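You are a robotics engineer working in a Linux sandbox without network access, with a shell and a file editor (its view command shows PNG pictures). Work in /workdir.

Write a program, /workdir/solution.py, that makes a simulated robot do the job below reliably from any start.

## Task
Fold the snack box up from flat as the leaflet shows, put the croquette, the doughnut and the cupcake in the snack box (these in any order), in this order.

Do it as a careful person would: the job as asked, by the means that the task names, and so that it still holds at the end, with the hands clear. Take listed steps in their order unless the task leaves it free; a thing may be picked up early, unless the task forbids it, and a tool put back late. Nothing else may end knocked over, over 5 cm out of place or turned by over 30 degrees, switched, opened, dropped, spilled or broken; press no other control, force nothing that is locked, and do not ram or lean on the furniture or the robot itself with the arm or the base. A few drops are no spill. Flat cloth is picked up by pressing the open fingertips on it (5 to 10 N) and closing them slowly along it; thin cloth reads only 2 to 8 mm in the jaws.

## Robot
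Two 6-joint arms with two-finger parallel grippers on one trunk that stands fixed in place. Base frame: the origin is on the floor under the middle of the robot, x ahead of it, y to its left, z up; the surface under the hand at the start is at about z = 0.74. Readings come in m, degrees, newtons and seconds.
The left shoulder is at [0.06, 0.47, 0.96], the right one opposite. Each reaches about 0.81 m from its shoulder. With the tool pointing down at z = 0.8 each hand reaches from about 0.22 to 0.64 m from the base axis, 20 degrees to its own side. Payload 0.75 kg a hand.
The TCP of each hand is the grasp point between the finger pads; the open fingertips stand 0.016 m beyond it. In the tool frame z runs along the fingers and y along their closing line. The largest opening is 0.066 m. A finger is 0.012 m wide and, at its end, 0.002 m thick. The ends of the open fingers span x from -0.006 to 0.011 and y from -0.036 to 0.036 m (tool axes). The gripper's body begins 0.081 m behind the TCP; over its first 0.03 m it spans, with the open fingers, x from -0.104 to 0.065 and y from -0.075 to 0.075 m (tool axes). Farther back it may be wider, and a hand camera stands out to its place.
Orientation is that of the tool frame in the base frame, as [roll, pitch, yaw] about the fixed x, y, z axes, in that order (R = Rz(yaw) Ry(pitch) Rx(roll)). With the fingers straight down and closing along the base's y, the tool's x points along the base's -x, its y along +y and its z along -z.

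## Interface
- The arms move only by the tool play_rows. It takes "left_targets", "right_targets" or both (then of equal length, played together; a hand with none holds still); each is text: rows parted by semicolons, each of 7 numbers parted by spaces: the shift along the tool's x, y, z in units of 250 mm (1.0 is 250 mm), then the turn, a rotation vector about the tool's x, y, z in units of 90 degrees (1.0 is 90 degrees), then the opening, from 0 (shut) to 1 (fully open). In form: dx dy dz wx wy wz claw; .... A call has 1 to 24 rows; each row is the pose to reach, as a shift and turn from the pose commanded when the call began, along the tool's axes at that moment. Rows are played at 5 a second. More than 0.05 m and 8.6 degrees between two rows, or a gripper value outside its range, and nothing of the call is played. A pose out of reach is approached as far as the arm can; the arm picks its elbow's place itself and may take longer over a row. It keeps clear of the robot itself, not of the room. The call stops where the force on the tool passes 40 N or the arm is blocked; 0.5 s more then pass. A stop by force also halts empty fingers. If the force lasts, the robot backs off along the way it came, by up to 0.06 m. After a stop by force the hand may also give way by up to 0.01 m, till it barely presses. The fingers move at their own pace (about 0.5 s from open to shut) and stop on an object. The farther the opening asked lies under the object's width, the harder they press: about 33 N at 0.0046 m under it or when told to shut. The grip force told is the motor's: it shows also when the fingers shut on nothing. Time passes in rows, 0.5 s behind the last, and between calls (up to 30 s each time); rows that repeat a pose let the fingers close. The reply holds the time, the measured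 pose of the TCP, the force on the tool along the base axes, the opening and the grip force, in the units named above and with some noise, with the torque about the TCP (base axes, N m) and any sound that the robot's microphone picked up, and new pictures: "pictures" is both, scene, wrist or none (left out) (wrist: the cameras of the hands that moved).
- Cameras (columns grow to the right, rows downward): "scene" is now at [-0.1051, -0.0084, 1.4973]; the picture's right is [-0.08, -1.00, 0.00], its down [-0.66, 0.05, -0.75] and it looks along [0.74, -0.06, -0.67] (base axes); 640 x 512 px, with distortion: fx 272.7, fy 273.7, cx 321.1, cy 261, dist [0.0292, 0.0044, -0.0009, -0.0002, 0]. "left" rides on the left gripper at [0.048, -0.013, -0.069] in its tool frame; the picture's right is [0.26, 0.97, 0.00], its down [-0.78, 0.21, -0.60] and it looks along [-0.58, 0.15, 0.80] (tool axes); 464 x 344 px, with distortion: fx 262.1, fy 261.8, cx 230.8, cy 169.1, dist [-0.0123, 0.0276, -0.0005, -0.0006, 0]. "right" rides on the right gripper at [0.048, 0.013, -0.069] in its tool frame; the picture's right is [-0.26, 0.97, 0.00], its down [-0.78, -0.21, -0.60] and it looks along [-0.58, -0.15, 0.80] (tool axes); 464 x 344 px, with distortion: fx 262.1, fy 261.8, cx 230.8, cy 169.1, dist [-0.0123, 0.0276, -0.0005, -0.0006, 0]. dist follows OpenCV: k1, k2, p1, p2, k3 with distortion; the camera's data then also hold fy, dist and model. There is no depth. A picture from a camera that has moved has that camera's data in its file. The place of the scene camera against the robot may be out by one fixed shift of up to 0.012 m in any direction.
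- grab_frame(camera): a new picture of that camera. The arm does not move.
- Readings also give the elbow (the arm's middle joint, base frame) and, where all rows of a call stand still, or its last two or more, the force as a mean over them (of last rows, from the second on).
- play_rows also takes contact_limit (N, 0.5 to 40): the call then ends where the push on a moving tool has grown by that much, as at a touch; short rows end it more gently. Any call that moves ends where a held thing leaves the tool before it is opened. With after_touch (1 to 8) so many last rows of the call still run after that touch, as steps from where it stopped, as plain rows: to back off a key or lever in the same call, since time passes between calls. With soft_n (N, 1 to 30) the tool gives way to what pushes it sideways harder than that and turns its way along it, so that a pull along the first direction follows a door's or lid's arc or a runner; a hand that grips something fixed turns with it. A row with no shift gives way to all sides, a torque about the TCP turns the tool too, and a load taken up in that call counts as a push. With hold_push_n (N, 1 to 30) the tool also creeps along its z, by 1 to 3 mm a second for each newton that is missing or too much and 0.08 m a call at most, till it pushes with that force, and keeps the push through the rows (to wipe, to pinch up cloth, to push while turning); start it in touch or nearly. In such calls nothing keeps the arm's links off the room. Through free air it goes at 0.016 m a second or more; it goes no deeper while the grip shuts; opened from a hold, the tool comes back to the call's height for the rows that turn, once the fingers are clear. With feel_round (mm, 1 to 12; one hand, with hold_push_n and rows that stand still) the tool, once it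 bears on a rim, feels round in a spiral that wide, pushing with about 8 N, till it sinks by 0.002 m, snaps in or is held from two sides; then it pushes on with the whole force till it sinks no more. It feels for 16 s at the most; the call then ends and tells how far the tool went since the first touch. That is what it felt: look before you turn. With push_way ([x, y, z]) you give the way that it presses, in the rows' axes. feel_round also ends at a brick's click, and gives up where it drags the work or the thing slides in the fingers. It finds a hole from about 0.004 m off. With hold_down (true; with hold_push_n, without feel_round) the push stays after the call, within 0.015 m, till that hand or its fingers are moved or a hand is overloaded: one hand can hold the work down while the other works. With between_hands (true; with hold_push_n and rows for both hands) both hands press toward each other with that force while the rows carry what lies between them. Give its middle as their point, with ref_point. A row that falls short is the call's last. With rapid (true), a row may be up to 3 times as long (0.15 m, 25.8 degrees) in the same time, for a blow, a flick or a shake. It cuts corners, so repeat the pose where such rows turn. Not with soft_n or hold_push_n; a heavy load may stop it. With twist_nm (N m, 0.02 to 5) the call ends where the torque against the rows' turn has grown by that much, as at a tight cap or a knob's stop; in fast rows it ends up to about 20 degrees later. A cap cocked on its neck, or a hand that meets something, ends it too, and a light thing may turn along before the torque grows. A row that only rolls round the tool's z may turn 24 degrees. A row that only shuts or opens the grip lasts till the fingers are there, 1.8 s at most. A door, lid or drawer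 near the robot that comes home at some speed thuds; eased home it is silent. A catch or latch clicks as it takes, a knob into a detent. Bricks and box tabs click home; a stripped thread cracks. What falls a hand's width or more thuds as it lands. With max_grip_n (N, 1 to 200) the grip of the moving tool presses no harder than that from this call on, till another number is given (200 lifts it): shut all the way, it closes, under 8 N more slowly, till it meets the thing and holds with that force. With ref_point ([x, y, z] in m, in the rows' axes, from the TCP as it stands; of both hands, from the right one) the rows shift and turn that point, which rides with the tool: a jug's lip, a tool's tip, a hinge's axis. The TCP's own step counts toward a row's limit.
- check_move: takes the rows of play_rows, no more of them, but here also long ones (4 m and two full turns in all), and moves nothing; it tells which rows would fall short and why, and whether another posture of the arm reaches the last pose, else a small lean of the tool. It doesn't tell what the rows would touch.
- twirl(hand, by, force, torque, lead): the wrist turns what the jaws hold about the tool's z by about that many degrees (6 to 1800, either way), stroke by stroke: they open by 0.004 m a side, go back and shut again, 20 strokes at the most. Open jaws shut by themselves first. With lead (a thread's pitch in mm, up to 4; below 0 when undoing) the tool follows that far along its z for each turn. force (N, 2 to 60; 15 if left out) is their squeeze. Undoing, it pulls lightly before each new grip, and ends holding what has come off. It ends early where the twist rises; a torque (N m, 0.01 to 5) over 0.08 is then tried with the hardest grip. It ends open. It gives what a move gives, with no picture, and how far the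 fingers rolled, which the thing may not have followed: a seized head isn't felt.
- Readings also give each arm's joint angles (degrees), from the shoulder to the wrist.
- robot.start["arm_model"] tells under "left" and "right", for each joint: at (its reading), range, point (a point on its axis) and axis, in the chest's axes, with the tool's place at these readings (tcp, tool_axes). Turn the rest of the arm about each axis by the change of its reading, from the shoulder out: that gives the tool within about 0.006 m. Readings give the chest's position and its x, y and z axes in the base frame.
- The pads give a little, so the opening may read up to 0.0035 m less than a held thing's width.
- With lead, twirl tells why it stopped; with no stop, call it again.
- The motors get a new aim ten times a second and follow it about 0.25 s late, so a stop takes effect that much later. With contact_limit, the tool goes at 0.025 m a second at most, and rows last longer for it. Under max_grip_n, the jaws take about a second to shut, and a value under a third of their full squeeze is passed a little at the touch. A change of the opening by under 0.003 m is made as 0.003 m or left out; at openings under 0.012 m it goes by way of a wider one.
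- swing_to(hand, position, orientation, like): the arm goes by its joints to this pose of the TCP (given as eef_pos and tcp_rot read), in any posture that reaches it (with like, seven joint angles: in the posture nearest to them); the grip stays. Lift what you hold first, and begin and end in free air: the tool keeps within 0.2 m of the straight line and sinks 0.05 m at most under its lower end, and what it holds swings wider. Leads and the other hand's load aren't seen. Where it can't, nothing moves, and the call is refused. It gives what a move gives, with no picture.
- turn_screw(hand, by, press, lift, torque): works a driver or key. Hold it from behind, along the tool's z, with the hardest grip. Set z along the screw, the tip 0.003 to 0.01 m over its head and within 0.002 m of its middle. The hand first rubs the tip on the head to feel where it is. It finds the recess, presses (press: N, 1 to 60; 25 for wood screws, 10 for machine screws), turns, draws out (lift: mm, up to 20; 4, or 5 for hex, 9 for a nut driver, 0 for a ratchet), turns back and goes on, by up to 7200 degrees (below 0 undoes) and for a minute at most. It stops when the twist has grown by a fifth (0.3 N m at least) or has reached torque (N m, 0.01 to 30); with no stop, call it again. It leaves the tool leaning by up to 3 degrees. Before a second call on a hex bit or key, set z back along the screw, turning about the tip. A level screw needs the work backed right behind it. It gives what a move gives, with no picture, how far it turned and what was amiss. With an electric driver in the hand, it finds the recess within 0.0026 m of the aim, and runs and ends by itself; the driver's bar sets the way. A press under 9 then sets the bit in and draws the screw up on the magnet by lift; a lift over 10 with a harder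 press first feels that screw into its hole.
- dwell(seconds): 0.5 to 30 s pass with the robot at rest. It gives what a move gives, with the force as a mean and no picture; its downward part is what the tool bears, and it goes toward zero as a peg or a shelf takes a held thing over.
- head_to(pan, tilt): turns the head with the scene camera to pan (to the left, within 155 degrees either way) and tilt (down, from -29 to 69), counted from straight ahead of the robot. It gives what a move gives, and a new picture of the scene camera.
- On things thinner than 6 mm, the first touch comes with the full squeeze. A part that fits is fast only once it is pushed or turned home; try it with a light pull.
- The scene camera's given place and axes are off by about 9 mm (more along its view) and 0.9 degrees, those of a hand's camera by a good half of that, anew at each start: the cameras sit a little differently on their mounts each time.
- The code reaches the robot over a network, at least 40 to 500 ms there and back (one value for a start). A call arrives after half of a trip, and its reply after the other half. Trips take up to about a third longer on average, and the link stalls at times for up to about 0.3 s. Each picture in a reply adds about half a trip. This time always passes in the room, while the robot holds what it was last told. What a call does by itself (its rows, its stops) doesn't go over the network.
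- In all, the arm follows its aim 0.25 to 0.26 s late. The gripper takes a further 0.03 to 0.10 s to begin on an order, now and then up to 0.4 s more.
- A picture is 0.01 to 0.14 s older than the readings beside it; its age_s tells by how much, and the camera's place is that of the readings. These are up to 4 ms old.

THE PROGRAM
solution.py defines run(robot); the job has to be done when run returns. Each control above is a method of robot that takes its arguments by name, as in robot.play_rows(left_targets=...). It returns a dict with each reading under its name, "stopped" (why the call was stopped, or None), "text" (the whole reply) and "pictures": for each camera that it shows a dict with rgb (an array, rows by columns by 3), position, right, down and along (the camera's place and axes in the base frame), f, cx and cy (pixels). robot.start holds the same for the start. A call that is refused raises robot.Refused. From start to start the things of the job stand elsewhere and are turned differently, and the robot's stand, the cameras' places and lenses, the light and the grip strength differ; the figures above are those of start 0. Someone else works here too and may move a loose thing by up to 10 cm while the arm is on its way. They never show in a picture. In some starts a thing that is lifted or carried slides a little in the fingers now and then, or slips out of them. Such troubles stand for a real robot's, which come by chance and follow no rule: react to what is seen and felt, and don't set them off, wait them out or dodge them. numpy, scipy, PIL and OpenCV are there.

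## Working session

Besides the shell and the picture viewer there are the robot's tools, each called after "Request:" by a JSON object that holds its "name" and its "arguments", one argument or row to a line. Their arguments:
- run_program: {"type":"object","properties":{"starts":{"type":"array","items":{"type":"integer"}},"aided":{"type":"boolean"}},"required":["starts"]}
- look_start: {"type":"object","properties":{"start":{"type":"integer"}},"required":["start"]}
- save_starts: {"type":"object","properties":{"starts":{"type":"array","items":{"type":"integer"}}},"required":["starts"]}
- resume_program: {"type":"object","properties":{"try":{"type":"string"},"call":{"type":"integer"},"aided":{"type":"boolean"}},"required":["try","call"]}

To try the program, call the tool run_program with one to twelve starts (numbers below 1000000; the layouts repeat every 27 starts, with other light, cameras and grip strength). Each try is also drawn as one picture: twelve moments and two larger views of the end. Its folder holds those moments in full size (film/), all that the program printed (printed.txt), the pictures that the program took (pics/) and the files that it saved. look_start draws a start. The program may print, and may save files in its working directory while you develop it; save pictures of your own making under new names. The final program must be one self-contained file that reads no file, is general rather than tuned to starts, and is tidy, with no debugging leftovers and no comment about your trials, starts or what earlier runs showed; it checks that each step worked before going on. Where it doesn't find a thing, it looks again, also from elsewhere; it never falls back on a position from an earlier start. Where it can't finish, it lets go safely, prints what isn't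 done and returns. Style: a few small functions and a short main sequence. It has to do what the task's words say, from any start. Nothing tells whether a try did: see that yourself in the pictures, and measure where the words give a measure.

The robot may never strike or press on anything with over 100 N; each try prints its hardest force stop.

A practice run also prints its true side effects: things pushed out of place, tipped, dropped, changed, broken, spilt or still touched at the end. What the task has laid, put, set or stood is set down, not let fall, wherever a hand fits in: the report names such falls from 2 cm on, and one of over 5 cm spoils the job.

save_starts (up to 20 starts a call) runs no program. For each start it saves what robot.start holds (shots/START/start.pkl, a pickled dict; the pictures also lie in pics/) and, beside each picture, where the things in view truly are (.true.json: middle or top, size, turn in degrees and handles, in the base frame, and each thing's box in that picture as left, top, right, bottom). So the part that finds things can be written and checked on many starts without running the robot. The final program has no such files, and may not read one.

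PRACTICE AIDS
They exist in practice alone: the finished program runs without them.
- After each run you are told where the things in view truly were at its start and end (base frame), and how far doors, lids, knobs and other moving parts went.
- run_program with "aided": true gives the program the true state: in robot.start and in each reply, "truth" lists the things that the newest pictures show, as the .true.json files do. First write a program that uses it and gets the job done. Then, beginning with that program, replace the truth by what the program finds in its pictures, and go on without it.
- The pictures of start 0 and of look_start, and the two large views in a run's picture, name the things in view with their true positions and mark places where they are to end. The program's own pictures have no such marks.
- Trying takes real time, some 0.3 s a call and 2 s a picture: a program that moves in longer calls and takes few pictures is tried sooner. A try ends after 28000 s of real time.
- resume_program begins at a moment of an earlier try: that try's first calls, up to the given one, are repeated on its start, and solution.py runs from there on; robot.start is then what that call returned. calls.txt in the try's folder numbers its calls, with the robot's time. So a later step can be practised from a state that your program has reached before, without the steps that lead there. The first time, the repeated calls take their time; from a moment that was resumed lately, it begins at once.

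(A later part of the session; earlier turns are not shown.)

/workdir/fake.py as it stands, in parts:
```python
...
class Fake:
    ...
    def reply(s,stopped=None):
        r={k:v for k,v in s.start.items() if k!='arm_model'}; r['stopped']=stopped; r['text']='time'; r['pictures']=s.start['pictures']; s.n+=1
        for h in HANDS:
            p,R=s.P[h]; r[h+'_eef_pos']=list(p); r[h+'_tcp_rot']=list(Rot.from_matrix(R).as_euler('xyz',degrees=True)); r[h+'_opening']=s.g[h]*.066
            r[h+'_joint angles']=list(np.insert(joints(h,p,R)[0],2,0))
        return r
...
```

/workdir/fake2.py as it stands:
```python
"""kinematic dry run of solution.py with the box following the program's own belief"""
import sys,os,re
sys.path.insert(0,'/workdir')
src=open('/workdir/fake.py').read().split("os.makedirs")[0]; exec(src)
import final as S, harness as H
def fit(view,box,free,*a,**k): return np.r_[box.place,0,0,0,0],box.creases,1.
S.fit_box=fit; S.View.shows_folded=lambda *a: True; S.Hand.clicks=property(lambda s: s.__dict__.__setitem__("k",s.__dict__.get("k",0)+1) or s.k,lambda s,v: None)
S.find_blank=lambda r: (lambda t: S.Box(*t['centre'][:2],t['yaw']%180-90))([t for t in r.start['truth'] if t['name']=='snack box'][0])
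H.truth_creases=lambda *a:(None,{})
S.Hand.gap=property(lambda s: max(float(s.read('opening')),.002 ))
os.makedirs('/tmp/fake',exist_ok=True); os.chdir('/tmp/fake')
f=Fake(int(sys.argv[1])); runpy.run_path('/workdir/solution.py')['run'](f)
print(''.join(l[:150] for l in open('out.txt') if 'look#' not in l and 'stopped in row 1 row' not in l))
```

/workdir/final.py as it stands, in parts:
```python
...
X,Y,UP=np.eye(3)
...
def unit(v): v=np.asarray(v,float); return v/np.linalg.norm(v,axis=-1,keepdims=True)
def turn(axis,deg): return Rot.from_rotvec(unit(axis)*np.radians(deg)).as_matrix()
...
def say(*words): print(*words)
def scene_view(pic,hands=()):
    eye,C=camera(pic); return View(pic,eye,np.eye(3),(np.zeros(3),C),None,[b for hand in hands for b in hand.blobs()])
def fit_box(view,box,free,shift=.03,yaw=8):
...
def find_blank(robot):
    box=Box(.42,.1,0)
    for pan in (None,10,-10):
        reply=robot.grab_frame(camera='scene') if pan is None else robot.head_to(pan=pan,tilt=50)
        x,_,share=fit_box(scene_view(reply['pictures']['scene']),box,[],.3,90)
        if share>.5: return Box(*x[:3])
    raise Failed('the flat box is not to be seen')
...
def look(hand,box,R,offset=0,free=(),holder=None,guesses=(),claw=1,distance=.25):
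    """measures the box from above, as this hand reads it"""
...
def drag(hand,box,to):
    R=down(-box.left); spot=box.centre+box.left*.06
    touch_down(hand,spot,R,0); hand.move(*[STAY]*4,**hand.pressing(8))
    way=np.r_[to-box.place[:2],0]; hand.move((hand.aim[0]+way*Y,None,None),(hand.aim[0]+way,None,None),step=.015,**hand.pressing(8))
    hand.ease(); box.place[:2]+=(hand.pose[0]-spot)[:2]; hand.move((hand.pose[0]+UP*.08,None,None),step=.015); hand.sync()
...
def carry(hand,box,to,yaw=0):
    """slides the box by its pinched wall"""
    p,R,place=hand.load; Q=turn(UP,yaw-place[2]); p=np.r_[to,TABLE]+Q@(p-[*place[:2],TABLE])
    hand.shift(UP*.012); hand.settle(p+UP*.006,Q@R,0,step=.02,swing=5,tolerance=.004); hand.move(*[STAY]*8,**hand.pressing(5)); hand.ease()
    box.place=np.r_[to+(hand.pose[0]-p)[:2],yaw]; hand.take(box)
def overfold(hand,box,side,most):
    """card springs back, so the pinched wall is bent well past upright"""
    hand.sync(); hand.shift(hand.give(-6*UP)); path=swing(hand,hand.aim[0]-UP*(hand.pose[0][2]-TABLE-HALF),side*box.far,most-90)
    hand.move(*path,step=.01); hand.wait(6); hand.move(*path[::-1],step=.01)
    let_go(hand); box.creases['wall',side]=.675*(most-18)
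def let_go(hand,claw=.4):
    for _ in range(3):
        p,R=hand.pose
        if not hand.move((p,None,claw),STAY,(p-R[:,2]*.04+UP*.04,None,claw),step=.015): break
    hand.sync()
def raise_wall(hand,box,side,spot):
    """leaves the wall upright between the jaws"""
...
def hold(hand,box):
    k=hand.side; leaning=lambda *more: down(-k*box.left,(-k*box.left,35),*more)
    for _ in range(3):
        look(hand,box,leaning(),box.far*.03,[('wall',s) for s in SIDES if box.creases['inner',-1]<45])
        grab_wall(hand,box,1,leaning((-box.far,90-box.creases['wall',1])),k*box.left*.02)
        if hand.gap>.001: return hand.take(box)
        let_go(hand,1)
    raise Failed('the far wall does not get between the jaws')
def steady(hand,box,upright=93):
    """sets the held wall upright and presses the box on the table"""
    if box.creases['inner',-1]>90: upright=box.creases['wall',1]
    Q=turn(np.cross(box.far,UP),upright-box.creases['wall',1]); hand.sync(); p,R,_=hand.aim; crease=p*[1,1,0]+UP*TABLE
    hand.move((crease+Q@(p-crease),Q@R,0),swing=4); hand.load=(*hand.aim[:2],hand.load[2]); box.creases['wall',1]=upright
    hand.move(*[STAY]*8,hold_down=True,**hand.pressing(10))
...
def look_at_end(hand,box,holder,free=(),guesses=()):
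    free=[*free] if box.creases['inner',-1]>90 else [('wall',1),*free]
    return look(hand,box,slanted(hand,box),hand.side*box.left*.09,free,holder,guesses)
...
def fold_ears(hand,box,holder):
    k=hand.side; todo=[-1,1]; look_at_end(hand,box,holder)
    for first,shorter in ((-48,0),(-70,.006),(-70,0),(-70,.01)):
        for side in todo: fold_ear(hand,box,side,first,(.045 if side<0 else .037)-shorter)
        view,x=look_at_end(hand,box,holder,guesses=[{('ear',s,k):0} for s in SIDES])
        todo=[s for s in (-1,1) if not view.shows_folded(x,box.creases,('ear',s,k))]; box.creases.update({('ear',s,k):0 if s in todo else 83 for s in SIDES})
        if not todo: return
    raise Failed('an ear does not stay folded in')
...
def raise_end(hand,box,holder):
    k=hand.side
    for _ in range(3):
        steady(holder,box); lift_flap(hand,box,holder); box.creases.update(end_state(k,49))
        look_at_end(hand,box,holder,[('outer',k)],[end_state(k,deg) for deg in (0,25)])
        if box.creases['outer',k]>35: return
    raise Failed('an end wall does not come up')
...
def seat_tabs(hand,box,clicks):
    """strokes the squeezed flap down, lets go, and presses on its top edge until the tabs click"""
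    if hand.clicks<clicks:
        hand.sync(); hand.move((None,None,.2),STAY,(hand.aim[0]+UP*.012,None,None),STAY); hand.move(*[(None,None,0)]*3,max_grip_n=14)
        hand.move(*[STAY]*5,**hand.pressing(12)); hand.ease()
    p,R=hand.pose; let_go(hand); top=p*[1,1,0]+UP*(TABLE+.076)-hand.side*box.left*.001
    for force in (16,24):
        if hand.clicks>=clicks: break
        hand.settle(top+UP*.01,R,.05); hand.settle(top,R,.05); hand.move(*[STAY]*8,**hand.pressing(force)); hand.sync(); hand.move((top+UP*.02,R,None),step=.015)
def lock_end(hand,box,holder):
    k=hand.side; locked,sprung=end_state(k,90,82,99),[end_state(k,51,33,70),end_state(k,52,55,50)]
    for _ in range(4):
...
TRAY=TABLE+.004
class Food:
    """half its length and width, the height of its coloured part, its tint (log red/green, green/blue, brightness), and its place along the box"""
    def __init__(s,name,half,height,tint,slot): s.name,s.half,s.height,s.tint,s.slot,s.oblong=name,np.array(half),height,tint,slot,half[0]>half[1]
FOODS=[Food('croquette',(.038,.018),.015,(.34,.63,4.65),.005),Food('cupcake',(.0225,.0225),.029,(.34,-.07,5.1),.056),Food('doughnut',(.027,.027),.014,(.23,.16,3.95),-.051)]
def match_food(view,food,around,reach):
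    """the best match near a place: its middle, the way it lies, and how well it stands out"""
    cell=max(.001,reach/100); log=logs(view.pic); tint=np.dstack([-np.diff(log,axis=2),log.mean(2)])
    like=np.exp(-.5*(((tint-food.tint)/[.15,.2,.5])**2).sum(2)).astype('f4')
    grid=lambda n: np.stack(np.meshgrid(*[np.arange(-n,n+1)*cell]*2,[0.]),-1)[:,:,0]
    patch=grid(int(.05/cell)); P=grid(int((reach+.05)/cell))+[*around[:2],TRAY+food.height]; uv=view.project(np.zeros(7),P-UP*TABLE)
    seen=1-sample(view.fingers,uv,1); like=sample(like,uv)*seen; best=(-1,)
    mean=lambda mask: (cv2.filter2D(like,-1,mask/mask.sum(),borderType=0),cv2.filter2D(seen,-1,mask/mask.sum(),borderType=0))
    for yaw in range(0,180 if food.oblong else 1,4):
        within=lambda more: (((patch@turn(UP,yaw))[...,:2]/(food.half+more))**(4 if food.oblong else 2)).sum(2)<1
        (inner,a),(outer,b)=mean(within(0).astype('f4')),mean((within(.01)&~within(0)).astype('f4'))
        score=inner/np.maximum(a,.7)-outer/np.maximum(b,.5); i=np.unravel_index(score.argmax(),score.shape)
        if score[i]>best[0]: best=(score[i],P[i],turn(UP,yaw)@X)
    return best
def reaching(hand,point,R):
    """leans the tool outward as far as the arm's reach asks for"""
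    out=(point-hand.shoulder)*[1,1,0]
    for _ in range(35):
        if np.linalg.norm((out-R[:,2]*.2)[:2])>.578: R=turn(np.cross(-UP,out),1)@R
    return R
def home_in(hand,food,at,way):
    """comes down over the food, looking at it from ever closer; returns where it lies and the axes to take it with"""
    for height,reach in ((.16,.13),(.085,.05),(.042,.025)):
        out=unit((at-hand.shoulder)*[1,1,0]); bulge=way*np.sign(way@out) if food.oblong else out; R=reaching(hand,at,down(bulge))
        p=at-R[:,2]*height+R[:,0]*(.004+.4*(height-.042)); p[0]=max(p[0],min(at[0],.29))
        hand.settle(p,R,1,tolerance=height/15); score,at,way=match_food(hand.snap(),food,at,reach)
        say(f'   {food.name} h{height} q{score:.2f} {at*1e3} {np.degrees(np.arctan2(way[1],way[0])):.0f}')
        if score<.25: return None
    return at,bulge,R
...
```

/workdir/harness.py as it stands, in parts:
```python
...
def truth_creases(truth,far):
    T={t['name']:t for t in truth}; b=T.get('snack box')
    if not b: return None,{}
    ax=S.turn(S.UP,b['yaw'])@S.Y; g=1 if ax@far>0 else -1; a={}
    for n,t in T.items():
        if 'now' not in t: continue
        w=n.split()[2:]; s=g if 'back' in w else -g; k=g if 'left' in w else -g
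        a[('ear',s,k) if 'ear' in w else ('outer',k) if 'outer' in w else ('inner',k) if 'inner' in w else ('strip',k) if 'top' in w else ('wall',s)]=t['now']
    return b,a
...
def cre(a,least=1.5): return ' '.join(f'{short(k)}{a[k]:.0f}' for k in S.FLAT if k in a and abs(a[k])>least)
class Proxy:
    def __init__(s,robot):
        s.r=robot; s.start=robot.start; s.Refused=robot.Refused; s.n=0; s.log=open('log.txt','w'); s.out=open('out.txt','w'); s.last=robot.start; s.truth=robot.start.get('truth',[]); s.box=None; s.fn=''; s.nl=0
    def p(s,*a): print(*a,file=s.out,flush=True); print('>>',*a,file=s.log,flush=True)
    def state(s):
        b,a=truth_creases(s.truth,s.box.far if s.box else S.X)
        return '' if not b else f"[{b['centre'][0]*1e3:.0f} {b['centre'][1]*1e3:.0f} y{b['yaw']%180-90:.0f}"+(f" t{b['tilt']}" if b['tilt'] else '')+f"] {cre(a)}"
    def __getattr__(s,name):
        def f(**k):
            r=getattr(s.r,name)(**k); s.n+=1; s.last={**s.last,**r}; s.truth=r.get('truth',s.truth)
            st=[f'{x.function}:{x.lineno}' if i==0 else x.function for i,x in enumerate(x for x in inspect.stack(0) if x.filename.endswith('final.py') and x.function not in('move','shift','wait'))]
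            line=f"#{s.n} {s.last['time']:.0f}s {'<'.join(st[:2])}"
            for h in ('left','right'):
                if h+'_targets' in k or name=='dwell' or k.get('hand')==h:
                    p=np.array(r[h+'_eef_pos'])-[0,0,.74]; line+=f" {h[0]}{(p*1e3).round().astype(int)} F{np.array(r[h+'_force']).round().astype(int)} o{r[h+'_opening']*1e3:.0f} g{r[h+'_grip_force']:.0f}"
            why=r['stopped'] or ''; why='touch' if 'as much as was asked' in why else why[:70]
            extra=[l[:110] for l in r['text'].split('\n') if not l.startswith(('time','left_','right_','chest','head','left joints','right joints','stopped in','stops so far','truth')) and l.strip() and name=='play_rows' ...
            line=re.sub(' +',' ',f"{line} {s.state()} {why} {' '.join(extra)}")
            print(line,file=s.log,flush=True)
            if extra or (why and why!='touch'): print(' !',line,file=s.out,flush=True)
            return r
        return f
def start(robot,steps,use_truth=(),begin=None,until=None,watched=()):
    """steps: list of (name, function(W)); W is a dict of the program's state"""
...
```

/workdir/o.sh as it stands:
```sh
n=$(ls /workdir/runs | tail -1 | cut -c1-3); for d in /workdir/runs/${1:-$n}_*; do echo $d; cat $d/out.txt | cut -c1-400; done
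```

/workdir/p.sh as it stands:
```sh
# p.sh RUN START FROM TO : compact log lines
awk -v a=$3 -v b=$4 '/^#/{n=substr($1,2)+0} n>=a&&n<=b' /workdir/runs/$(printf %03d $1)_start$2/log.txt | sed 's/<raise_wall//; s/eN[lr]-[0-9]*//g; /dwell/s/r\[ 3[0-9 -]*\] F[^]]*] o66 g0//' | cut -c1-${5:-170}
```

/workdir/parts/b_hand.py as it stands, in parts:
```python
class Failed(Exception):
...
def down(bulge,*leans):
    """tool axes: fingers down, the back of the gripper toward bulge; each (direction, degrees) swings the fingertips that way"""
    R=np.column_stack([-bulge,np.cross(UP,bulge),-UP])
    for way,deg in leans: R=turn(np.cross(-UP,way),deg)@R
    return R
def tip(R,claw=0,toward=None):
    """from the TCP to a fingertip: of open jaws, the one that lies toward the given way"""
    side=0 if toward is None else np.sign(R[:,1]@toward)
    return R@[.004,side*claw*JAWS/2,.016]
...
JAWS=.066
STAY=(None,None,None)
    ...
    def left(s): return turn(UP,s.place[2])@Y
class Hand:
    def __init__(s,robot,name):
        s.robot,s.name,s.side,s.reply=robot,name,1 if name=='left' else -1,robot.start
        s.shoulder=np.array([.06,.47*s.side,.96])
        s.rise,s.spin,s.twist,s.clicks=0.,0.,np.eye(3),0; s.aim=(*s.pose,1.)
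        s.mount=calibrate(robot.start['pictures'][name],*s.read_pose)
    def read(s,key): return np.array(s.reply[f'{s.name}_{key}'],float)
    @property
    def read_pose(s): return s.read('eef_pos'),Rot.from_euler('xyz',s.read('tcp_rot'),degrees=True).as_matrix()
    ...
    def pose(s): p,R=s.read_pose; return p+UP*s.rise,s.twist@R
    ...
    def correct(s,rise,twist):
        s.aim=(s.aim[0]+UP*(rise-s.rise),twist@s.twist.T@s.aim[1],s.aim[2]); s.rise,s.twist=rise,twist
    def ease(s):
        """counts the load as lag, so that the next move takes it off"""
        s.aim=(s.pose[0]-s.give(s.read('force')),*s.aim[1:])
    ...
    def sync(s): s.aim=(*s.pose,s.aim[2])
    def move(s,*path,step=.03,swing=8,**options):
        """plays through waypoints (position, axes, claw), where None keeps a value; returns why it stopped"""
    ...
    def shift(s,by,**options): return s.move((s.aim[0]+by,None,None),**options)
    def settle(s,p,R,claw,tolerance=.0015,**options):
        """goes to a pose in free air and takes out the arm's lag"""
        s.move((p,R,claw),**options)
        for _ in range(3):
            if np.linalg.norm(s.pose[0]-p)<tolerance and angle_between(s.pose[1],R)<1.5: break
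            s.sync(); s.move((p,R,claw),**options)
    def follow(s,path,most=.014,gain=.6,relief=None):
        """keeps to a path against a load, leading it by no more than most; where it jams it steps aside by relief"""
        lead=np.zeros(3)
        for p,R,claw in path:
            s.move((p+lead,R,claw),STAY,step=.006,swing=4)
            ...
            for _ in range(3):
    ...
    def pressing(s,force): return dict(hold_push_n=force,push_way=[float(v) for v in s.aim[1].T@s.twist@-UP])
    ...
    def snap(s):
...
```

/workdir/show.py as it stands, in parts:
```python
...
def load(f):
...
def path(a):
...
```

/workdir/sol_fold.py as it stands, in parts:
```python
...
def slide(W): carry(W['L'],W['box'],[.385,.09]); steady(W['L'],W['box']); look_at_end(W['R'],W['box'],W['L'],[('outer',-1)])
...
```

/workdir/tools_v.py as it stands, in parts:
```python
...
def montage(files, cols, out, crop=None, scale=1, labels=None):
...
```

```bash
cd /workdir && ./p.sh 70 9 8 24 200 | sed 's/\[413 252 y-18\]//' | cut -c1-150; ./p.sh 70 23 48 62 | sed 's/\[420 91 y40\]//' | cut -c1-150; python3 - <<'E'
import pickle,glob,cv2,sys
sys.path.insert(0,'/workdir')
from tools_v import montage
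ims=[]
for s in (9,23):
    fs=sorted(glob.glob(f'/workdir/runs/070_start{s}/food*.pkl'))[3:]
    ims+=[pickle.load(open(f,'rb'))['pic']['rgb'][...,::-1] for f in fs[2::3]]
montage(ims,3,'/workdir/v/a.png')
E
```

```text
#8 13s settle:225<home_in r[ 599 -232 66] F[0 0 1] o66 g0  
#9 14s settle:228<home_in r[ 594 -238 51] F[2 1 0] o66 g0  
#10 15s settle:228<home_in r[ 594 -237 56] F[-3 -2 -1] o66 g0  
#11 16s settle:228<home_in r[ 597 -235 55] F[ 7 3 -2] o66 g0  
#12 16s snap:244<home_in r[ 597 -235 56] F[ 6 2 -2] o66 g0  
>>    croquette h0.042 q0.73 [ 596.4 -228.4  759. ] 104
#13 18s settle:225<pick r[ 591 -224 56] F[ 4 2 -3] o66 g0  
#14 18s settle:228<pick r[ 590 -224 58] F[ 1 1 -2] o66 g0  
#15 19s settle:228<pick r[ 594 -224 63] F[ 6 3 -2] o66 g0  
#16 20s settle:228<pick r[ 594 -225 65] F[ 5 2 -2] o66 g0  
#17 21s follow:233<pick r[ 596 -225 65] F[0 1 1] o66 g0  
#18 22s follow:233<pick r[ 598 -224 57] F[ 1 -1 1] o66 g0  
#19 24s follow:233<pick r[ 597 -224 49] F[-1 0 1] o66 g0  
#20 25s follow:233<pick r[ 596 -225 38] F[-3 -2 0] o66 g0  
>>    before touch [ 0.3 -2.3 -8. ]
#21 27s pick:509 r[ 597 -225 23] F[-3 -2 0] o66 g0  touch 
>>    touch [ 0.7 -1.3 -3.2] True
#22 28s pick:511 r[ 596 -226 23] F[ 3 0 -1] o66 g0  
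#23 32s pick:511 r[ 596 -226 23] F[4 1 0] o36 g4  
>>    grip [ 1.6 -0.6 -3.4] 0.036 4.4
#24 32s  
>>    gripped [ 598. -231.  759.] y-73.0 t0
#48 67s snap:244<home_in r[ 662 -236 65] F[ 2 -1 -2] o66 g0  
>>    cupcake h0.042 q0.42 [ 684.5 -228.   773. ] 0
#49 68s settle:225<pick r[ 663 -236 71] F[ 1 1 -3] o66 g0  
#50 69s settle:228<pick r[ 666 -235 76] F[ 0 0 -2] o66 g0  
#51 70s settle:228<pick r[ 668 -234 81] F[-2 -1 -1] o66 g0  
#52 70s settle:228<pick r[ 671 -233 83] F[ 6 2 -1] o66 g0  
#53 72s follow:233<pick r[ 674 -232 86] F[-6 -2 1] o66 g0  
#54 74s follow:233<pick r[ 678 -230 63] F[-7 -2 1] o66 g0  
#55 75s follow:233<pick r[ 686 -228 52] F[-7 -2 2] o66 g0  
#56 77s follow:233<pick r[ 692 -225 39] F[-7 -4 1] o66 g0  
>>    before touch [-6.1 -0.1 -4.9]
#57 80s pick:509 r[ 704 -221 24] F[8 3 3] o66 g0  touch 
>>    touch [-10.2  -0.2   3.4] True
#58 80s pick:511 r[ 702 -222 24] F[ 7 3 -2] o66 g0  
#59 84s pick:511 r[ 701 -222 27] F[ 8 3 -2] o36 g3  
>>    grip [-8.8 -0.8 -0.8] 0.0355 2.6
#60 84s  
>>    gripped [ 693. -232.  765.] y99.0 t1
#61 86s settle:225 r[ 708 -220 93] F[-3 -2 0] o36 g3  
#62 87s settle:228 r[ 699 -223 71] F[ 8 3 -2] o36 g3  
```

View /workdir/v/a.png

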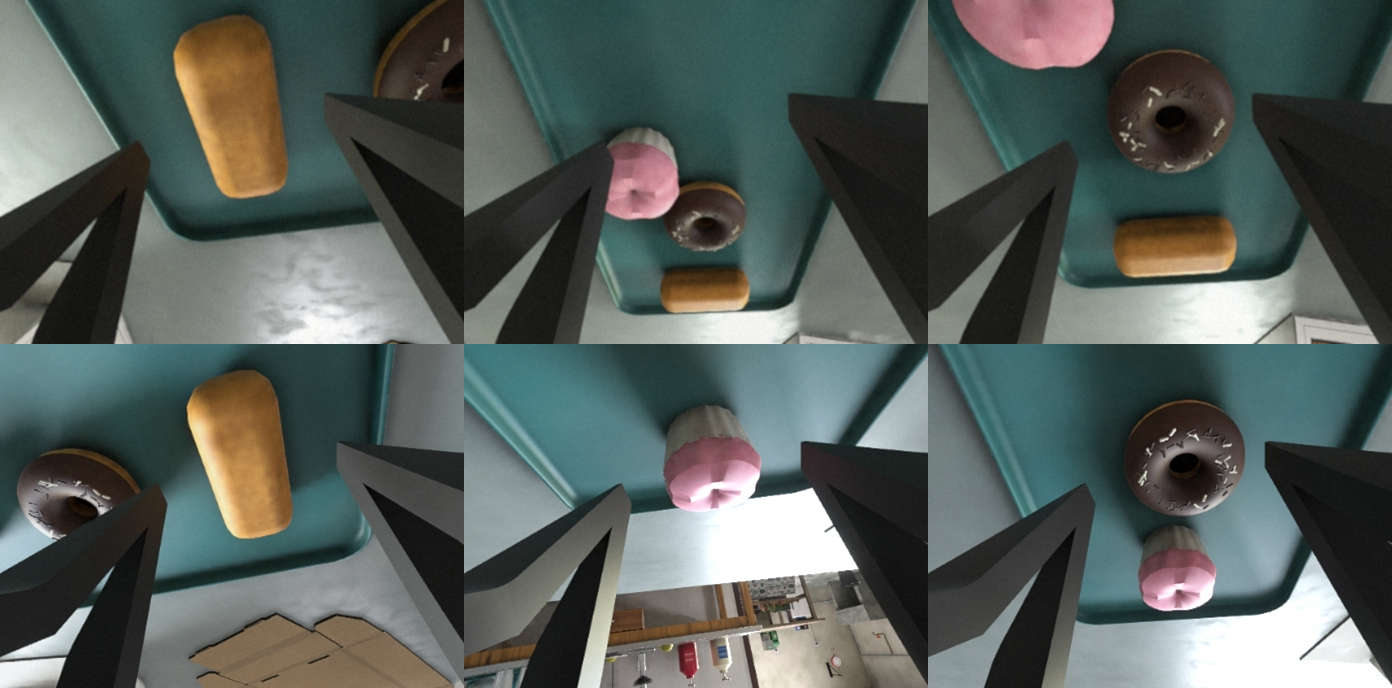

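```bash
cd /workdir && python3 - <<'E'
import re,glob
for f in sorted(glob.glob('runs/0[56]*/log.txt')):
    last=None
    for l in open(f):
        m=re.match(r'#(\d+) \d+s (\S+).*\[(-?\d+) (-?\d+) y(-?\d+)',l)
        if not m: continue
        p=(int(m[3]),int(m[4]))
        if last and abs(p[0]-last[0])+abs(p[1]-last[1])>25 and 'drag' not in m[2] and 'carry' not in m[2]: print(f,m[1],m[2],last,p)
        last=p
E
python3 - <<'E'
import pickle,numpy as np
print(np.round([[*pickle.load(open(f'/workdir/shots/{n}/start.pkl','rb'))['chest position']] for n in range(0,27,3)],3).tolist())
E
```

```text
runs/061_start15/log.txt 150 lever_wall:293<raise_wall (391, 315) (375, 326)
runs/061_start4/log.txt 127 let_go:318<raise_wall (516, 332) (539, 355)
runs/061_start4/log.txt 159 let_go:318<raise_wall (561, 375) (585, 399)
runs/062_start15/log.txt 54 let_go:330<raise_wall (395, 194) (414, 173)
runs/062_start15/log.txt 104 let_go:330<raise_wall (428, 158) (453, 135)
runs/062_start15/log.txt 119 pinch_wall:318<raise_wall (456, 130) (437, 149)
runs/062_start15/log.txt 194 pinch_wall:318<raise_wall (369, 316) (345, 313)
runs/062_start21/log.txt 55 let_go:330<raise_wall (399, 274) (438, 280)
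runs/062_start21/log.txt 89 let_go:330<raise_wall (490, 281) (515, 282)
runs/062_start21/log.txt 108 let_go:330<raise_wall (527, 283) (559, 274)
runs/062_start21/log.txt 183 lever_wall:293<raise_wall (392, 302) (372, 312)
runs/062_start4/log.txt 112 lever_wall:293<raise_wall (404, 301) (386, 317)
runs/062_start5/log.txt 134 lever_wall:293<raise_wall (447, 303) (429, 311)
runs/064_start12/log.txt 78 scoop_wall:322<pinch_wall (434, 305) (419, 294)
runs/064_start15/log.txt 121 lever_wall:299<raise_wall (394, 313) (375, 326)
runs/064_start16/log.txt 149 lever_wall:299<raise_wall (385, 302) (365, 312)
runs/064_start16/log.txt 315 settle:215<grab_wall (389, 64) (384, 99)
runs/064_start16/log.txt 316 settle:218<grab_wall (384, 99) (354, 106)
runs/064_start2/log.txt 181 lever_wall:299<raise_wall (394, 299) (373, 306)
runs/064_start2/log.txt 216 overfold:340 (396, 310) (418, 322)
runs/064_start2/log.txt 258 fold_ear:371 (400, 182) (416, 203)
runs/064_start2/log.txt 260 fold_ear:372 (417, 203) (387, 160)
runs/064_start2/log.txt 287 raise_end:381 (431, 204) (409, 169)
runs/064_start7/log.txt 275 view:229<look (395, 89) (375, 69)
[[-0.0, 0.0, 0.96], [-0.0, -0.0, 0.96], [-0.0, 0.0, 0.96], [-0.0, 0.0, 0.96], [0.0, -0.0, 0.96], [-0.0, -0.0, 0.96], [0.0, 0.0, 0.96], [0.0, -0.0, 0.96], [0.0, -0.0, 0.96]]
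```

```bash
cd /workdir
python3 - <<'E'
p='/workdir/parts/e_food.py'; s=open(p).read()
s=s[:s.index('def home_in')]
s=s.replace("s.slot,s.oblong=name,np.array(half),height,tint,slot,half[0]>half[1]","s.slot,s.oblong,s.claw=name,np.array(half),height,tint,slot,half[0]>half[1],min(1,(2*half[1]+.016)/JAWS)")
s=s.replace("def match_food(view,food,around,reach):","def match_food(view,food,around,reach,box=None):")
s=s.replace("; i=np.unravel_index(","; score[excluded]=-1; i=np.unravel_index(")
s=s.replace("; best=(-1,)\n","; best=(-2,)\n    excluded=(np.abs(P-around)[...,:2].max(2)>reach+.01)|(box is not None and box.covers(P,.02))\n")
s+='''def outward(hand,point): return unit((point-hand.shoulder)*[1,1,0])
def survey(hand,box,food):
    """looks over the right half of the table from one place after another"""
    for spot in np.array([(.47,-.27,TRAY),(.4,-.4,TRAY),(.58,-.24,TRAY),(.42,-.14,TRAY)]):
        for view in (hand.view(spot,down(outward(hand,spot)),.33,1),scene_view(hand.reply['pictures']['scene'])):
            score,at,way=match_food(view,food,spot,.18,box)
            say(f'   survey {food.name} q{score:.2f} {at*1e3}')
            if score>.33: return at,way
    raise Failed(f'the {food.name} is not to be seen')
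def home_in(hand,food,at,way,others):
    """comes down over the food, looking from ever closer; returns its place and the way for the gripper's back, or None if it is gone"""
    for height,reach in ((.16,.1),(.085,.07),(.042,.03)):
        way=way*np.sign(way@outward(hand,at)); R=reaching(hand,at,down(way))
        p=at-R[:,2]*height+R[:,0]*(.004+.4*(height-.042)); p[0]=max(p[0],min(at[0],.29))
        hand.settle(p,R,1,tolerance=height/15); view=hand.snap(); score,seen,lie=match_food(view,food,at,reach)
        say(f'   {food.name} h{height} q{score:.2f} {seen*1e3}')
        if score<.25 or np.linalg.norm((seen-at)[:2])>height*.45: return None
        at=seen
        if food.oblong: way=lie*np.sign(lie@way)
        elif height>.05:
            for score,beside,_ in (match_food(view,other,at,.075) for other in others):
                if score>.3 and np.linalg.norm(beside-at)<.075: way=unit((beside-at)*[1,1,0])
    return at,way
def pick(hand,food,at,R):
    """straddles the food, feels for the tray and grips lightly"""
    level=lambda up: (at-R[:,0]*.004+R[:,2]*((TRAY+up-at[2]-tip(R)[2])/R[2,2]),R,food.claw)
    hand.settle(*level(food.height+.022)); hand.follow([level(up) for up in np.linspace(food.height+.015,.012,4)],most=.01,gain=.8)
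    hand.shift(R[:,2]*.03,step=.0025,contact_limit=3); hand.ease()
    say('   touch',(hand.pose[0]-level(0)[0])@R*1e3)
    if hand.pose[0][2]>level(.008)[0][2]: return False
    hand.shift(UP*food.height/3); hand.move(*[(None,None,0)]*8,max_grip_n=4)
    say('   grip',hand.gap,hand.read('grip_force'))
    return hand.gap>.02
def set_down(hand,food,p,R):
    hand.follow([(p+UP*up,R,0) for up in (.05,.038,.026,.014)],most=.01,gain=.8); hand.shift(-UP*.025,step=.0025,contact_limit=3)
    say('   set',(hand.pose[0]-p)*1e3,hand.gap)
    hand.move(*[(None,None,food.claw)]*3); hand.ease(); hand.shift(-R[:,2]*.075,step=.012); hand.sync()
def seen_by_head(hand,box):
    x,_,share=fit_box(scene_view(hand.robot.grab_frame(camera='scene')['pictures']['scene'],[hand]),box,[],.11,15)
    say('   head',x[:2]*1e3,round(x[2],1),round(share,2))
    return x[:2] if share>.45 else None
def deliver(hand,box,food,at,way,R,bulge,corrections):
    """carries the gripped food to its place in the box; if the box has been moved meanwhile, it goes back where it lay"""
    start=hand.pose[0]; middle=(at-start)@R*[1,0,1]; slot=box.centre+box.left*food.slot+UP*(2*HALF+food.height)
    hand.settle(start+UP*LIFT,R,0,step=.015,tolerance=.004); before=hand.twist,hand.rise
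    hand.correct(*corrections); S=reaching(hand,slot,down(bulge)@down(way).T@R); p=slot-S@middle
    if hand.gap>.02: hand.settle(p+UP*LIFT,S,0,step=.02,swing=6,tolerance=.003)
    if hand.gap<.02: return
    now=seen_by_head(hand,box)
    if now is not None and box.seen is not None and np.linalg.norm(now-box.seen)>.015:
        box.place[:2]+=now-box.seen; p,S=start,R; hand.settle(p+UP*LIFT,S,0,step=.02,swing=6,tolerance=.003)
    set_down(hand,food,p,S)
LIFT=.064
def look_into(hand,box,food):
    bulge=-box.far if food.oblong else box.left
    view,x=look(hand,box,reaching(hand,box.centre+box.left*food.slot,down(bulge)),bulge*.04); box.seen=seen_by_head(hand,box)
    return bulge
def lies_in(hand,box,food):
    score,at,_=match_food(hand.snap(),food,box.centre,.08)
    say(f'   in box {food.name} q{score:.2f}',(at-box.centre)@box.left*1e3,(at-box.centre)@box.far*1e3)
    return score>.2 and box.covers(at,-.02)
def pack(hand,box,food,others):
    for attempt in range(6):
        bulge=look_into(hand,box,food); corrections=hand.rise,hand.twist
        if attempt and lies_in(hand,box,food): return
        at,way=survey(hand,box,food); hand.correct(0,turn(UP,hand.spin))
        found=home_in(hand,food,at,way if food.oblong else turn(UP,(0,0,50,-50,0,50)[attempt])@outward(hand,at),others)
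        if found:
            at,way=found; R=reaching(hand,at,down(way))
            if pick(hand,food,at,R): deliver(hand,box,food,at,way,R,bulge,corrections)
        hand.move((None,None,food.claw),(hand.pose[0]*[1,1,0]+UP*.88,None,food.claw),step=.015)
    raise Failed(f'the {food.name} does not get into the box')
'''
s=s.replace("; before=hand.twist,hand.rise","")
open(p,'w').write(s)
p='/workdir/parts/b_hand.py'; s=open(p).read()
s=s.replace("class Hand:","""    def covers(s,P,margin): return (np.abs((P-s.centre)@s.far)<W+margin)&(np.abs((P-s.centre)@s.left)<L+margin)
class Hand:""")
open(p,'w').write(s)
p='/workdir/parts/d_fold.py'; s=open(p).read()
s=s.replace("""        if hand.clicks>=clicks: break
        hand.settle(top+UP*.01,R,.05); hand.settle(top,R,.05); hand.move(*[STAY]*8,**hand.pressing(force)); hand.sync(); hand.move((top+UP*.02,R,None),step=.015)
""","""        hand.settle(top+UP*.01,R,.05); hand.settle(top,R,.05); hand.move(*[STAY]*8,**hand.pressing(force)); hand.sync(); hand.move((top+UP*.02,R,None),step=.015)
        if hand.clicks>=clicks: break
""")
s=s.replace("def steady(hand","""def slide(hand,box,to,yaw=0):
    \"\"\"carries the box by its far wall, and takes the wall again if it slips out\"\"\"
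    for _ in range(3):
        if not .001<hand.gap<.01: let_go(hand,1); hold(hand,box)
        carry(hand,box,to,yaw)
        if hand.gap>.001: return
    raise Failed('the box does not stay in the jaws')
def steady(hand""")
open(p,'w').write(s)
E
python3 build.py
cat > solution.py <<'E'
import sys; sys.path.insert(0,'/workdir')
import harness as H, final as S, numpy as np
from final import *
def init(W):
    r=W['robot']; W['L'],W['R']=Hand(r,'left'),Hand(r,'right')
    W['box']=box=find_blank(r); r.box=box; W['x']=max(box.place[0]-.04,.40); W['R'].move(([.33,-.3,1.],down(X),1))
    look(W['L'],box,down(-box.left),box.left*.03,distance=.3); W['spot']=np.array([max(box.place[0]-.02,.40),.29+.06*min(box.far[1],0)]); drag(W['L'],box,W['spot'])
def near(W): raise_wall(W['L'],W['box'],-1,W['spot'])
def near2(W): carry(W['L'],W['box'],[W['x'],.31]); overfold(W['L'],W['box'],-1,145)
def far(W): raise_wall(W['L'],W['box'],1,[W['x'],.31]); overfold(W['L'],W['box'],1,127)
def hold1(W): hold(W['L'],W['box']); slide(W['L'],W['box'],[.39,.165]); steady(W['L'],W['box'],88)
def ears1(W): fold_ears(W['R'],W['box'],W['L'])
def raise1(W): raise_end(W['R'],W['box'],W['L'])
def slide1(W): slide(W['L'],W['box'],[.385,.09]); steady(W['L'],W['box']); look_at_end(W['R'],W['box'],W['L'],[('outer',-1)])
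def roll1(W): lock_end(W['R'],W['box'],W['L'])
def hold2(W):
    L,R,box=W['L'],W['R'],W['box']; slide(L,box,[.39,.075]); let_go(L); L.move(([.33,.36,.95],down(X,(-Y,33)),1)); hold(R,box); steady(R,box)
def ears2(W): fold_ears(W['L'],W['box'],W['R'])
def raise2(W): raise_end(W['L'],W['box'],W['R'])
def slide2(W): slide(W['R'],W['box'],[.39,.075]); steady(W['R'],W['box']); look_at_end(W['L'],W['box'],W['R'],[('outer',1)])
def roll2(W): lock_end(W['L'],W['box'],W['R'])
def bring(W):
    L,R,box=W['L'],W['R'],W['box']; L.move(([.33,.4,.98],down(X,(-Y,20)),1)); slide(R,box,[.39,.09],-90); slide(R,box,[max(.38,W['x']-.05),.025],-90); let_go(R)
def food0(W): pack(W['R'],W['box'],FOODS[0],FOODS[1:])
def food1(W): pack(W['R'],W['box'],FOODS[1],FOODS[2:])
def food2(W): pack(W['R'],W['box'],FOODS[2],[])
STEPS=[(f.__name__,f) for f in (init,near,near2,far,hold1,ears1,raise1,slide1,roll1,hold2,ears2,raise2,slide2,roll2,bring,food0,food1,food2)]
def run(robot): H.start(robot,STEPS,watched=('pinch_wall','roll_flap','seat_tabs'))
E
python3 - <<'E'
p='/workdir/harness.py'; s=open(p).read()
s=s.replace("ax=S.turn(S.UP,b['yaw'])@S.Y; g=1 if ax@far>0 else -1; a={}","ax=S.turn(S.UP,b['yaw'])@S.Y; g=1 if ax@far>0 else -1; a={}; b=dict(b)")
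s=s.replace("""+f"] {cre(a)}\"""","""+f"] {cre(a)}"+s.foods(b)
    def foods(s,b):
        if a_folded(s.box) is False: return ''
        return ''.join(f" {t['name'][:3]}{((np.array(t['centre'])-b['centre'])*1e3).round().astype(int)}"+(f"t{t['tilt']}" if t['tilt'] else '') for t in s.truth if t['name'] in('croquette','cupcake','doughnut'))""")
s=s.replace("class Proxy:","def a_folded(box): return bool(box and box.creases['inner',1]>90)\nclass Proxy:")
open(p,'w').write(s)
E
python3 fake2.py 7 | tail -22 | cut -c1-170
```

```text
   head [380.  25.] -90.0 1.0
   in box croquette q0.39 -35.00000000000004 55.99999999999999
   survey croquette q0.57 [ 358.4 -271.8  759. ]
   croquette h0.16 q0.41 [ 341.4 -324.8  759. ]
   croquette h0.085 q0.24 [ 358.4 -367.8  759. ]
   head [380.  25.] -90.0 1.0
   in box croquette q0.39 -35.00000000000004 55.99999999999999
   survey croquette q0.57 [ 358.4 -271.8  759. ]
   croquette h0.16 q0.41 [ 341.4 -324.8  759. ]
   croquette h0.085 q0.24 [ 358.4 -367.8  759. ]
   head [380.  25.] -90.0 1.0
   in box croquette q0.39 -35.00000000000004 55.99999999999999
   survey croquette q0.57 [ 358.4 -271.8  759. ]
   croquette h0.16 q0.41 [ 341.4 -324.8  759. ]
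   croquette h0.085 q0.24 [ 358.4 -367.8  759. ]
   head [380.  25.] -90.0 1.0
   in box croquette q0.39 -35.00000000000004 55.99999999999999
   survey croquette q0.57 [ 358.4 -271.8  759. ]
   croquette h0.16 q0.41 [ 341.4 -324.8  759. ]
   croquette h0.085 q0.24 [ 358.4 -367.8  759. ]
FAILED food0 the croquette does not get into the box 
```

Request:
{"name": "resume_program", "arguments": {
  "try": "069_start21",
  "call": 417,
  "aided": true
}}

```text
start 21: the program ran to its end; ended at 851 s after 140 calls; force stops 0; side effects: none; picture: runs/071_start21/film.png
truly, at the start (base frame, m): snack box middle [0.321, 0.117, 0.741], turned 101.0 degrees; croquette middle [0.298, -0.375, 0.759], turned 146.0 degrees; snack box inside top [0.318, 0.116, 0.743], turned 101.0 degrees; doughnut middle [0.346, -0.305, 0.756], turned 146.0 degrees; cupcake middle [0.396, -0.233, 0.763], turned 146.0 degrees; cake tray middle [0.346, -0.305, 0.746], turned 146.0 degrees; snack box left outer wall middle [0.345, -0.003, 0.741], turned to 0.0 degrees (shut 90.0, open 0.0); snack box front wall middle [0.41, 0.135, 0.741], turned to 0.0 degrees (shut 90.0, open 0.0); snack box left wall top middle [0.351, -0.03, 0.741], turned to 0.0 degrees (shut 90.0, open 0.0); snack box left front ear middle [0.433, 0.013, 0.741], turned to 0.0 degrees (shut 90.0, open 0.0); snack box back wall middle [0.233, 0.1, 0.741], turned to 0.0 degrees (shut 90.0, open 0.0); snack box left inner wall middle [0.356, -0.056, 0.741], turned to 0.0 degrees (shut 90.0, open 0.0); snack box left back ear middle [0.258, -0.022, 0.741], turned to 0.0 degrees (shut 90.0, open 0.0); snack box right outer wall middle [0.298, 0.237, 0.741], turned to 0.0 degrees (shut 90.0,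 open 0.0); snack box right front ear middle [0.385, 0.257, 0.741], turned to 0.0 degrees (shut 90.0, open 0.0); snack box right wall top middle [0.292, 0.264, 0.741], turned to 0.0 degrees (shut 90.0, open 0.0)
truly, at the end (base frame, m): snack box middle [0.416, -0.002, 0.741], turned -4.0 degrees; croquette middle [0.422, 0.004, 0.758], turned -91.0 degrees; snack box inside top [0.416, 0.002, 0.743], turned -4.0 degrees; doughnut middle [0.375, 0.01, 0.755], turned 112.0 degrees; cupcake middle [0.475, -0.003, 0.762], turned 109.0 degrees; snack box left wall top middle [0.321, 0.005, 0.79], turned to 87.9 degrees (shut 90.0, open 0.0); snack box back wall middle [0.421, 0.064, 0.766], turned to 89.4 degrees (shut 90.0, open 0.0); snack box left inner wall middle [0.325, 0.004, 0.766], turned to 91.2 degrees (shut 90.0, open 0.0); snack box left outer wall middle [0.318, 0.005, 0.766], turned to 89.4 degrees (shut 90.0, open 0.0); snack box front wall middle [0.411, -0.068, 0.766], turned to 90.7 degrees (shut 90.0, open 0.0); snack box right wall top middle [0.511, -0.009, 0.79], turned to 80.4 degrees (shut 90.0, open 0.0); snack box right inner wall middle [0.507, -0.009, 0.767], turned to 98.6 degrees (shut 90.0, open 0.0); snack box right back ear middle [0.513, 0.028, 0.765], turned to 89.6 degrees (shut 90.0, open 0.0); snack box right outer wall middle [0.514, -0.009, 0.766], turned to 89.5 degrees (shut 90.0, open 0.0); snack box leaflet middle [0.714, 0.044, 0.873], turned -98.0 degrees; cake tray middle [0.346, -0.305, 0.746], turned 146.0 degrees
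truly, parts that move: snack box left outer wall turns from 90 (shut) to 0 (open) degrees: 0 at the start, 0 to 91 on the way, 89.4 at the end; snack box front wall turns from 90 (shut) to 0 (open) degrees: 0 at the start, 0 to 91.6 on the way, 90.7 at the end; snack box left wall top turns from 90 (shut) to 0 (open) degrees: 0 at the start, 0 to 99.6 on the way, 87.9 at the end; snack box left front ear turns from 90 (shut) to 0 (open) degrees: 0 at the start, 0 to 100.3 on the way, 89.6 at the end; snack box back wall turns from 90 (shut) to 0 (open) degrees: 0 at the start, 0 to 91 on the way, 89.4 at the end; snack box left inner wall turns from 90 (shut) to 0 (open) degrees: 0 at the start, 0 to 108.9 on the way, 91.2 at the end; snack box left back ear turns from 90 (shut) to 0 (open) degrees: 0 at the start, 0 to 98.7 on the way, 89.6 at the end; snack box right outer wall turns from 90 (shut) to 0 (open) degrees: 0 at the start, 0 to 90.6 on the way, 89.5 at the end
```

```bash
cd /workdir && cat > f.sh <<'E'
# f.sh RUN : compact food lines
./o.sh $1 | sed -n '/runs\/\|== roll2\|== bring/,$p' | sed 's/\] \(F\|N\)[0-9].*i[lr][0-9]*/]/; s/\(\.[0-9]\)[0-9]\{5,\}/\1/g' | grep -v "scene y\|h0.16" | tr -s ' ' | cut -c1-${2:-150}
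E
chmod +x f.sh; ./f.sh 071; ./p.sh 71 21 418 432 400 | sed 's/\] \(F\|N\)[0-9].*i[lr][0-9]*/]/' | cut -c1-120
```

```text
/workdir/runs/071_start21
== bring #429 674s [416 -2 y86] eFl90 eFr90 eNr90 cro[-118 -373 18] dou[ -70 -303 15] cup[ -20 -231 22]
 look#431 d[-10 27] y-179 dz1 w[3.4 6.2] q0.73 
 head [410.2 -6.2] -94.7 1.0
 survey croquette q0.03 [659. -93.6 759. ]
 survey croquette q0.58 [ 291.8 -372.6 759. ]
 croquette h0.085 q0.68 [ 306.8 -374.6 759. ]
 croquette h0.042 q0.64 [ 304.8 -374.6 759. ]
 touch [-1.6 1. -0.8]
 grip 0.0361 3.9
 head [411.8 -3.9] -93.9 1.0
 set [0.5 2.4 2.8] 0.0358
 head [410. -6.4] -94.4 1.0
 in box croquette q0.63 5.9 -13.5
== food0 #473 738s [416 -2 y86] eNl90 cro[ 3 6 17] dou[ -70 -303 15] cup[ -20 -231 22]
 head [411.3 -6.1] -94.4 1.0
 survey cupcake q0.52 [ 414.2 -230.4 773. ]
 cupcake h0.085 q0.60 [ 402.2 -225.4 773. ]
 cupcake h0.042 q0.54 [ 398.2 -224.4 773. ]
 touch [ 0.8 -0.6 -0.7]
 grip 0.0386 2.1
 head [413.1 -5. ] -93.5 0.94
 set [-1.1 -0.5 3. ] 0.0375
 look#513 d[15 10] y-181 dz-4 w[-1.2 -0. ] q0.77 
 head [410.4 -6.8] -94.7 1.0
 in box cupcake q0.44 55.5 -8.4
== food1 #515 795s [416 -2 y86] eFl90 eNl90 cro[ 3 6 17] dou[ -70 -303 15] cup[59 -1 21]
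 head [412. -4.] -93.2 0.97
 survey doughnut q0.58 [ 363.8 -302.4 758. ]
 doughnut h0.085 q0.45 [ 351.8 -298.4 758. ]
 doughnut h0.042 q0.47 [ 346.8 -299.4 758. ]
 touch [-1. 0.6 -0.7]
 grip 0.051 2.6
 head [412.4 -3.7] -93.2 1.0
 set [ 0.5 3.9 -1.9] 0.0498
 head [412. -3.4] -93.2 0.98
 in box doughnut q0.47 -42.5 -9.7
== food2 #557 851s [416 -2 y86] eNl90 cro[ 6 6 17] dou[-41 12 14] cup[59 -1 21]
#418 657s l[328 396 240] F[ 1 -1 -2] o66 g0 [393 92 y1] eFl90 eFr90 eNr90 cro[ -95 -467 17] dou[ -47 -397 14] cup[ 3 -32
#419 658s carry:356<slide r[454 72 26] F[5 6 3] o2 g21 [392 91 y1] eFl90 eFr90 eNr90 cro[ -94 -466 18] dou[ -46 -396 15]
#420 662s settle:226<carry r[388 20 29] F[ 1 -4 8] o2 g21 [430 65 y89] eFl90 eNl90 eNr90 cro[-132 -440 18] dou[ -84 -370
#421 663s settle:229<carry r[379 20 29] F[5 3 8] o2 g20 [424 63 y87] eFl90 eNl90 eNr90 cro[-126 -438 18] dou[ -78 -368 1
#422 664s settle:229<carry r[375 19 29] F[4 5 5] o2 g21 [420 62 y86] eFl90 eNl90 eNr90 cro[-122 -437 18] dou[ -74 -367 1
#423 666s carry:356<slide r[374 19 29] F[5 3 7] o2 g21 [420 62 y86] eFl90 eNl90 eNr90 cro[-122 -437 18] dou[ -74 -367 15
#424 667s carry:356<slide r[368 16 29] F[3 4 1] o2 g21 [413 60 y86] eFl90 eFr90 eNr90 cro[-115 -435 18] dou[ -67 -365 15
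#425 668s settle:226<carry r[367 -46 29] F[1 3 0] o2 g21 [413 -3 y87] eFl90 eFr90 eNr90 cro[-115 -372 17] dou[ -67 -302 
#426 669s settle:229<carry r[370 -50 32] F[ 1 3 -1] o2 g21 [417 -8 y86 t2] eFl90 eFr90 eNr90 cro[-119 -367 13] dou[ -71 
#427 670s settle:229<carry r[367 -48 35] F[ 1 3 -1] o2 g22 [416 -6 y86 t3] eFl90 eFr90 eNr90 cro[-118 -369 11] dou[ -70 
#428 672s carry:356<slide r[367 -45 27] F[ 0 -2 4] o2 g21 [416 -2 y86] eFl90 eFr90 eNr90 cro[-118 -373 17] dou[ -70 -303
#429 674s let_go:366 r[346 -53 90] F[ 1 4 -2] o26 g0 [416 -2 y86] eFl90 eFr90 eNr90 cro[-118 -373 18] dou[ -70 -303 15] 
>> == bring #429 674s [416 -2 y86] eFl90 eFr90 eNr90 cro[-118 -373   18] dou[ -70 -303   15] cup[ -20 -231   22]
#430 677s view:242<look r[353 -17 141] F[-3 -4 0] o66 g0 [416 -2 y86] eFl90 eFr90 eNr90 cro[-118 -373 18] dou[ -70 -303 
#431 678s view:242<look r[353 -17 142] F[-2 -5 0] o66 g0 [416 -2 y86] eNl90 cro[-118 -373 18] dou[ -70 -303 15] cup[ -20
>>  look#431 d[-10 27] y-179 dz1 w[3.4 6.2] q0.73 
>>       scene y-180.4 q1.00
#432 678s seen_by_head:542<look_into [416 -2 y86] eNl90 cro[-118 -373 18] dou[ -70 -303 15] cup[ -20 -231 22] 
>>       scene y-180.7 q1.00
>>    head [410.2  -6.2] -94.7 1.0
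```

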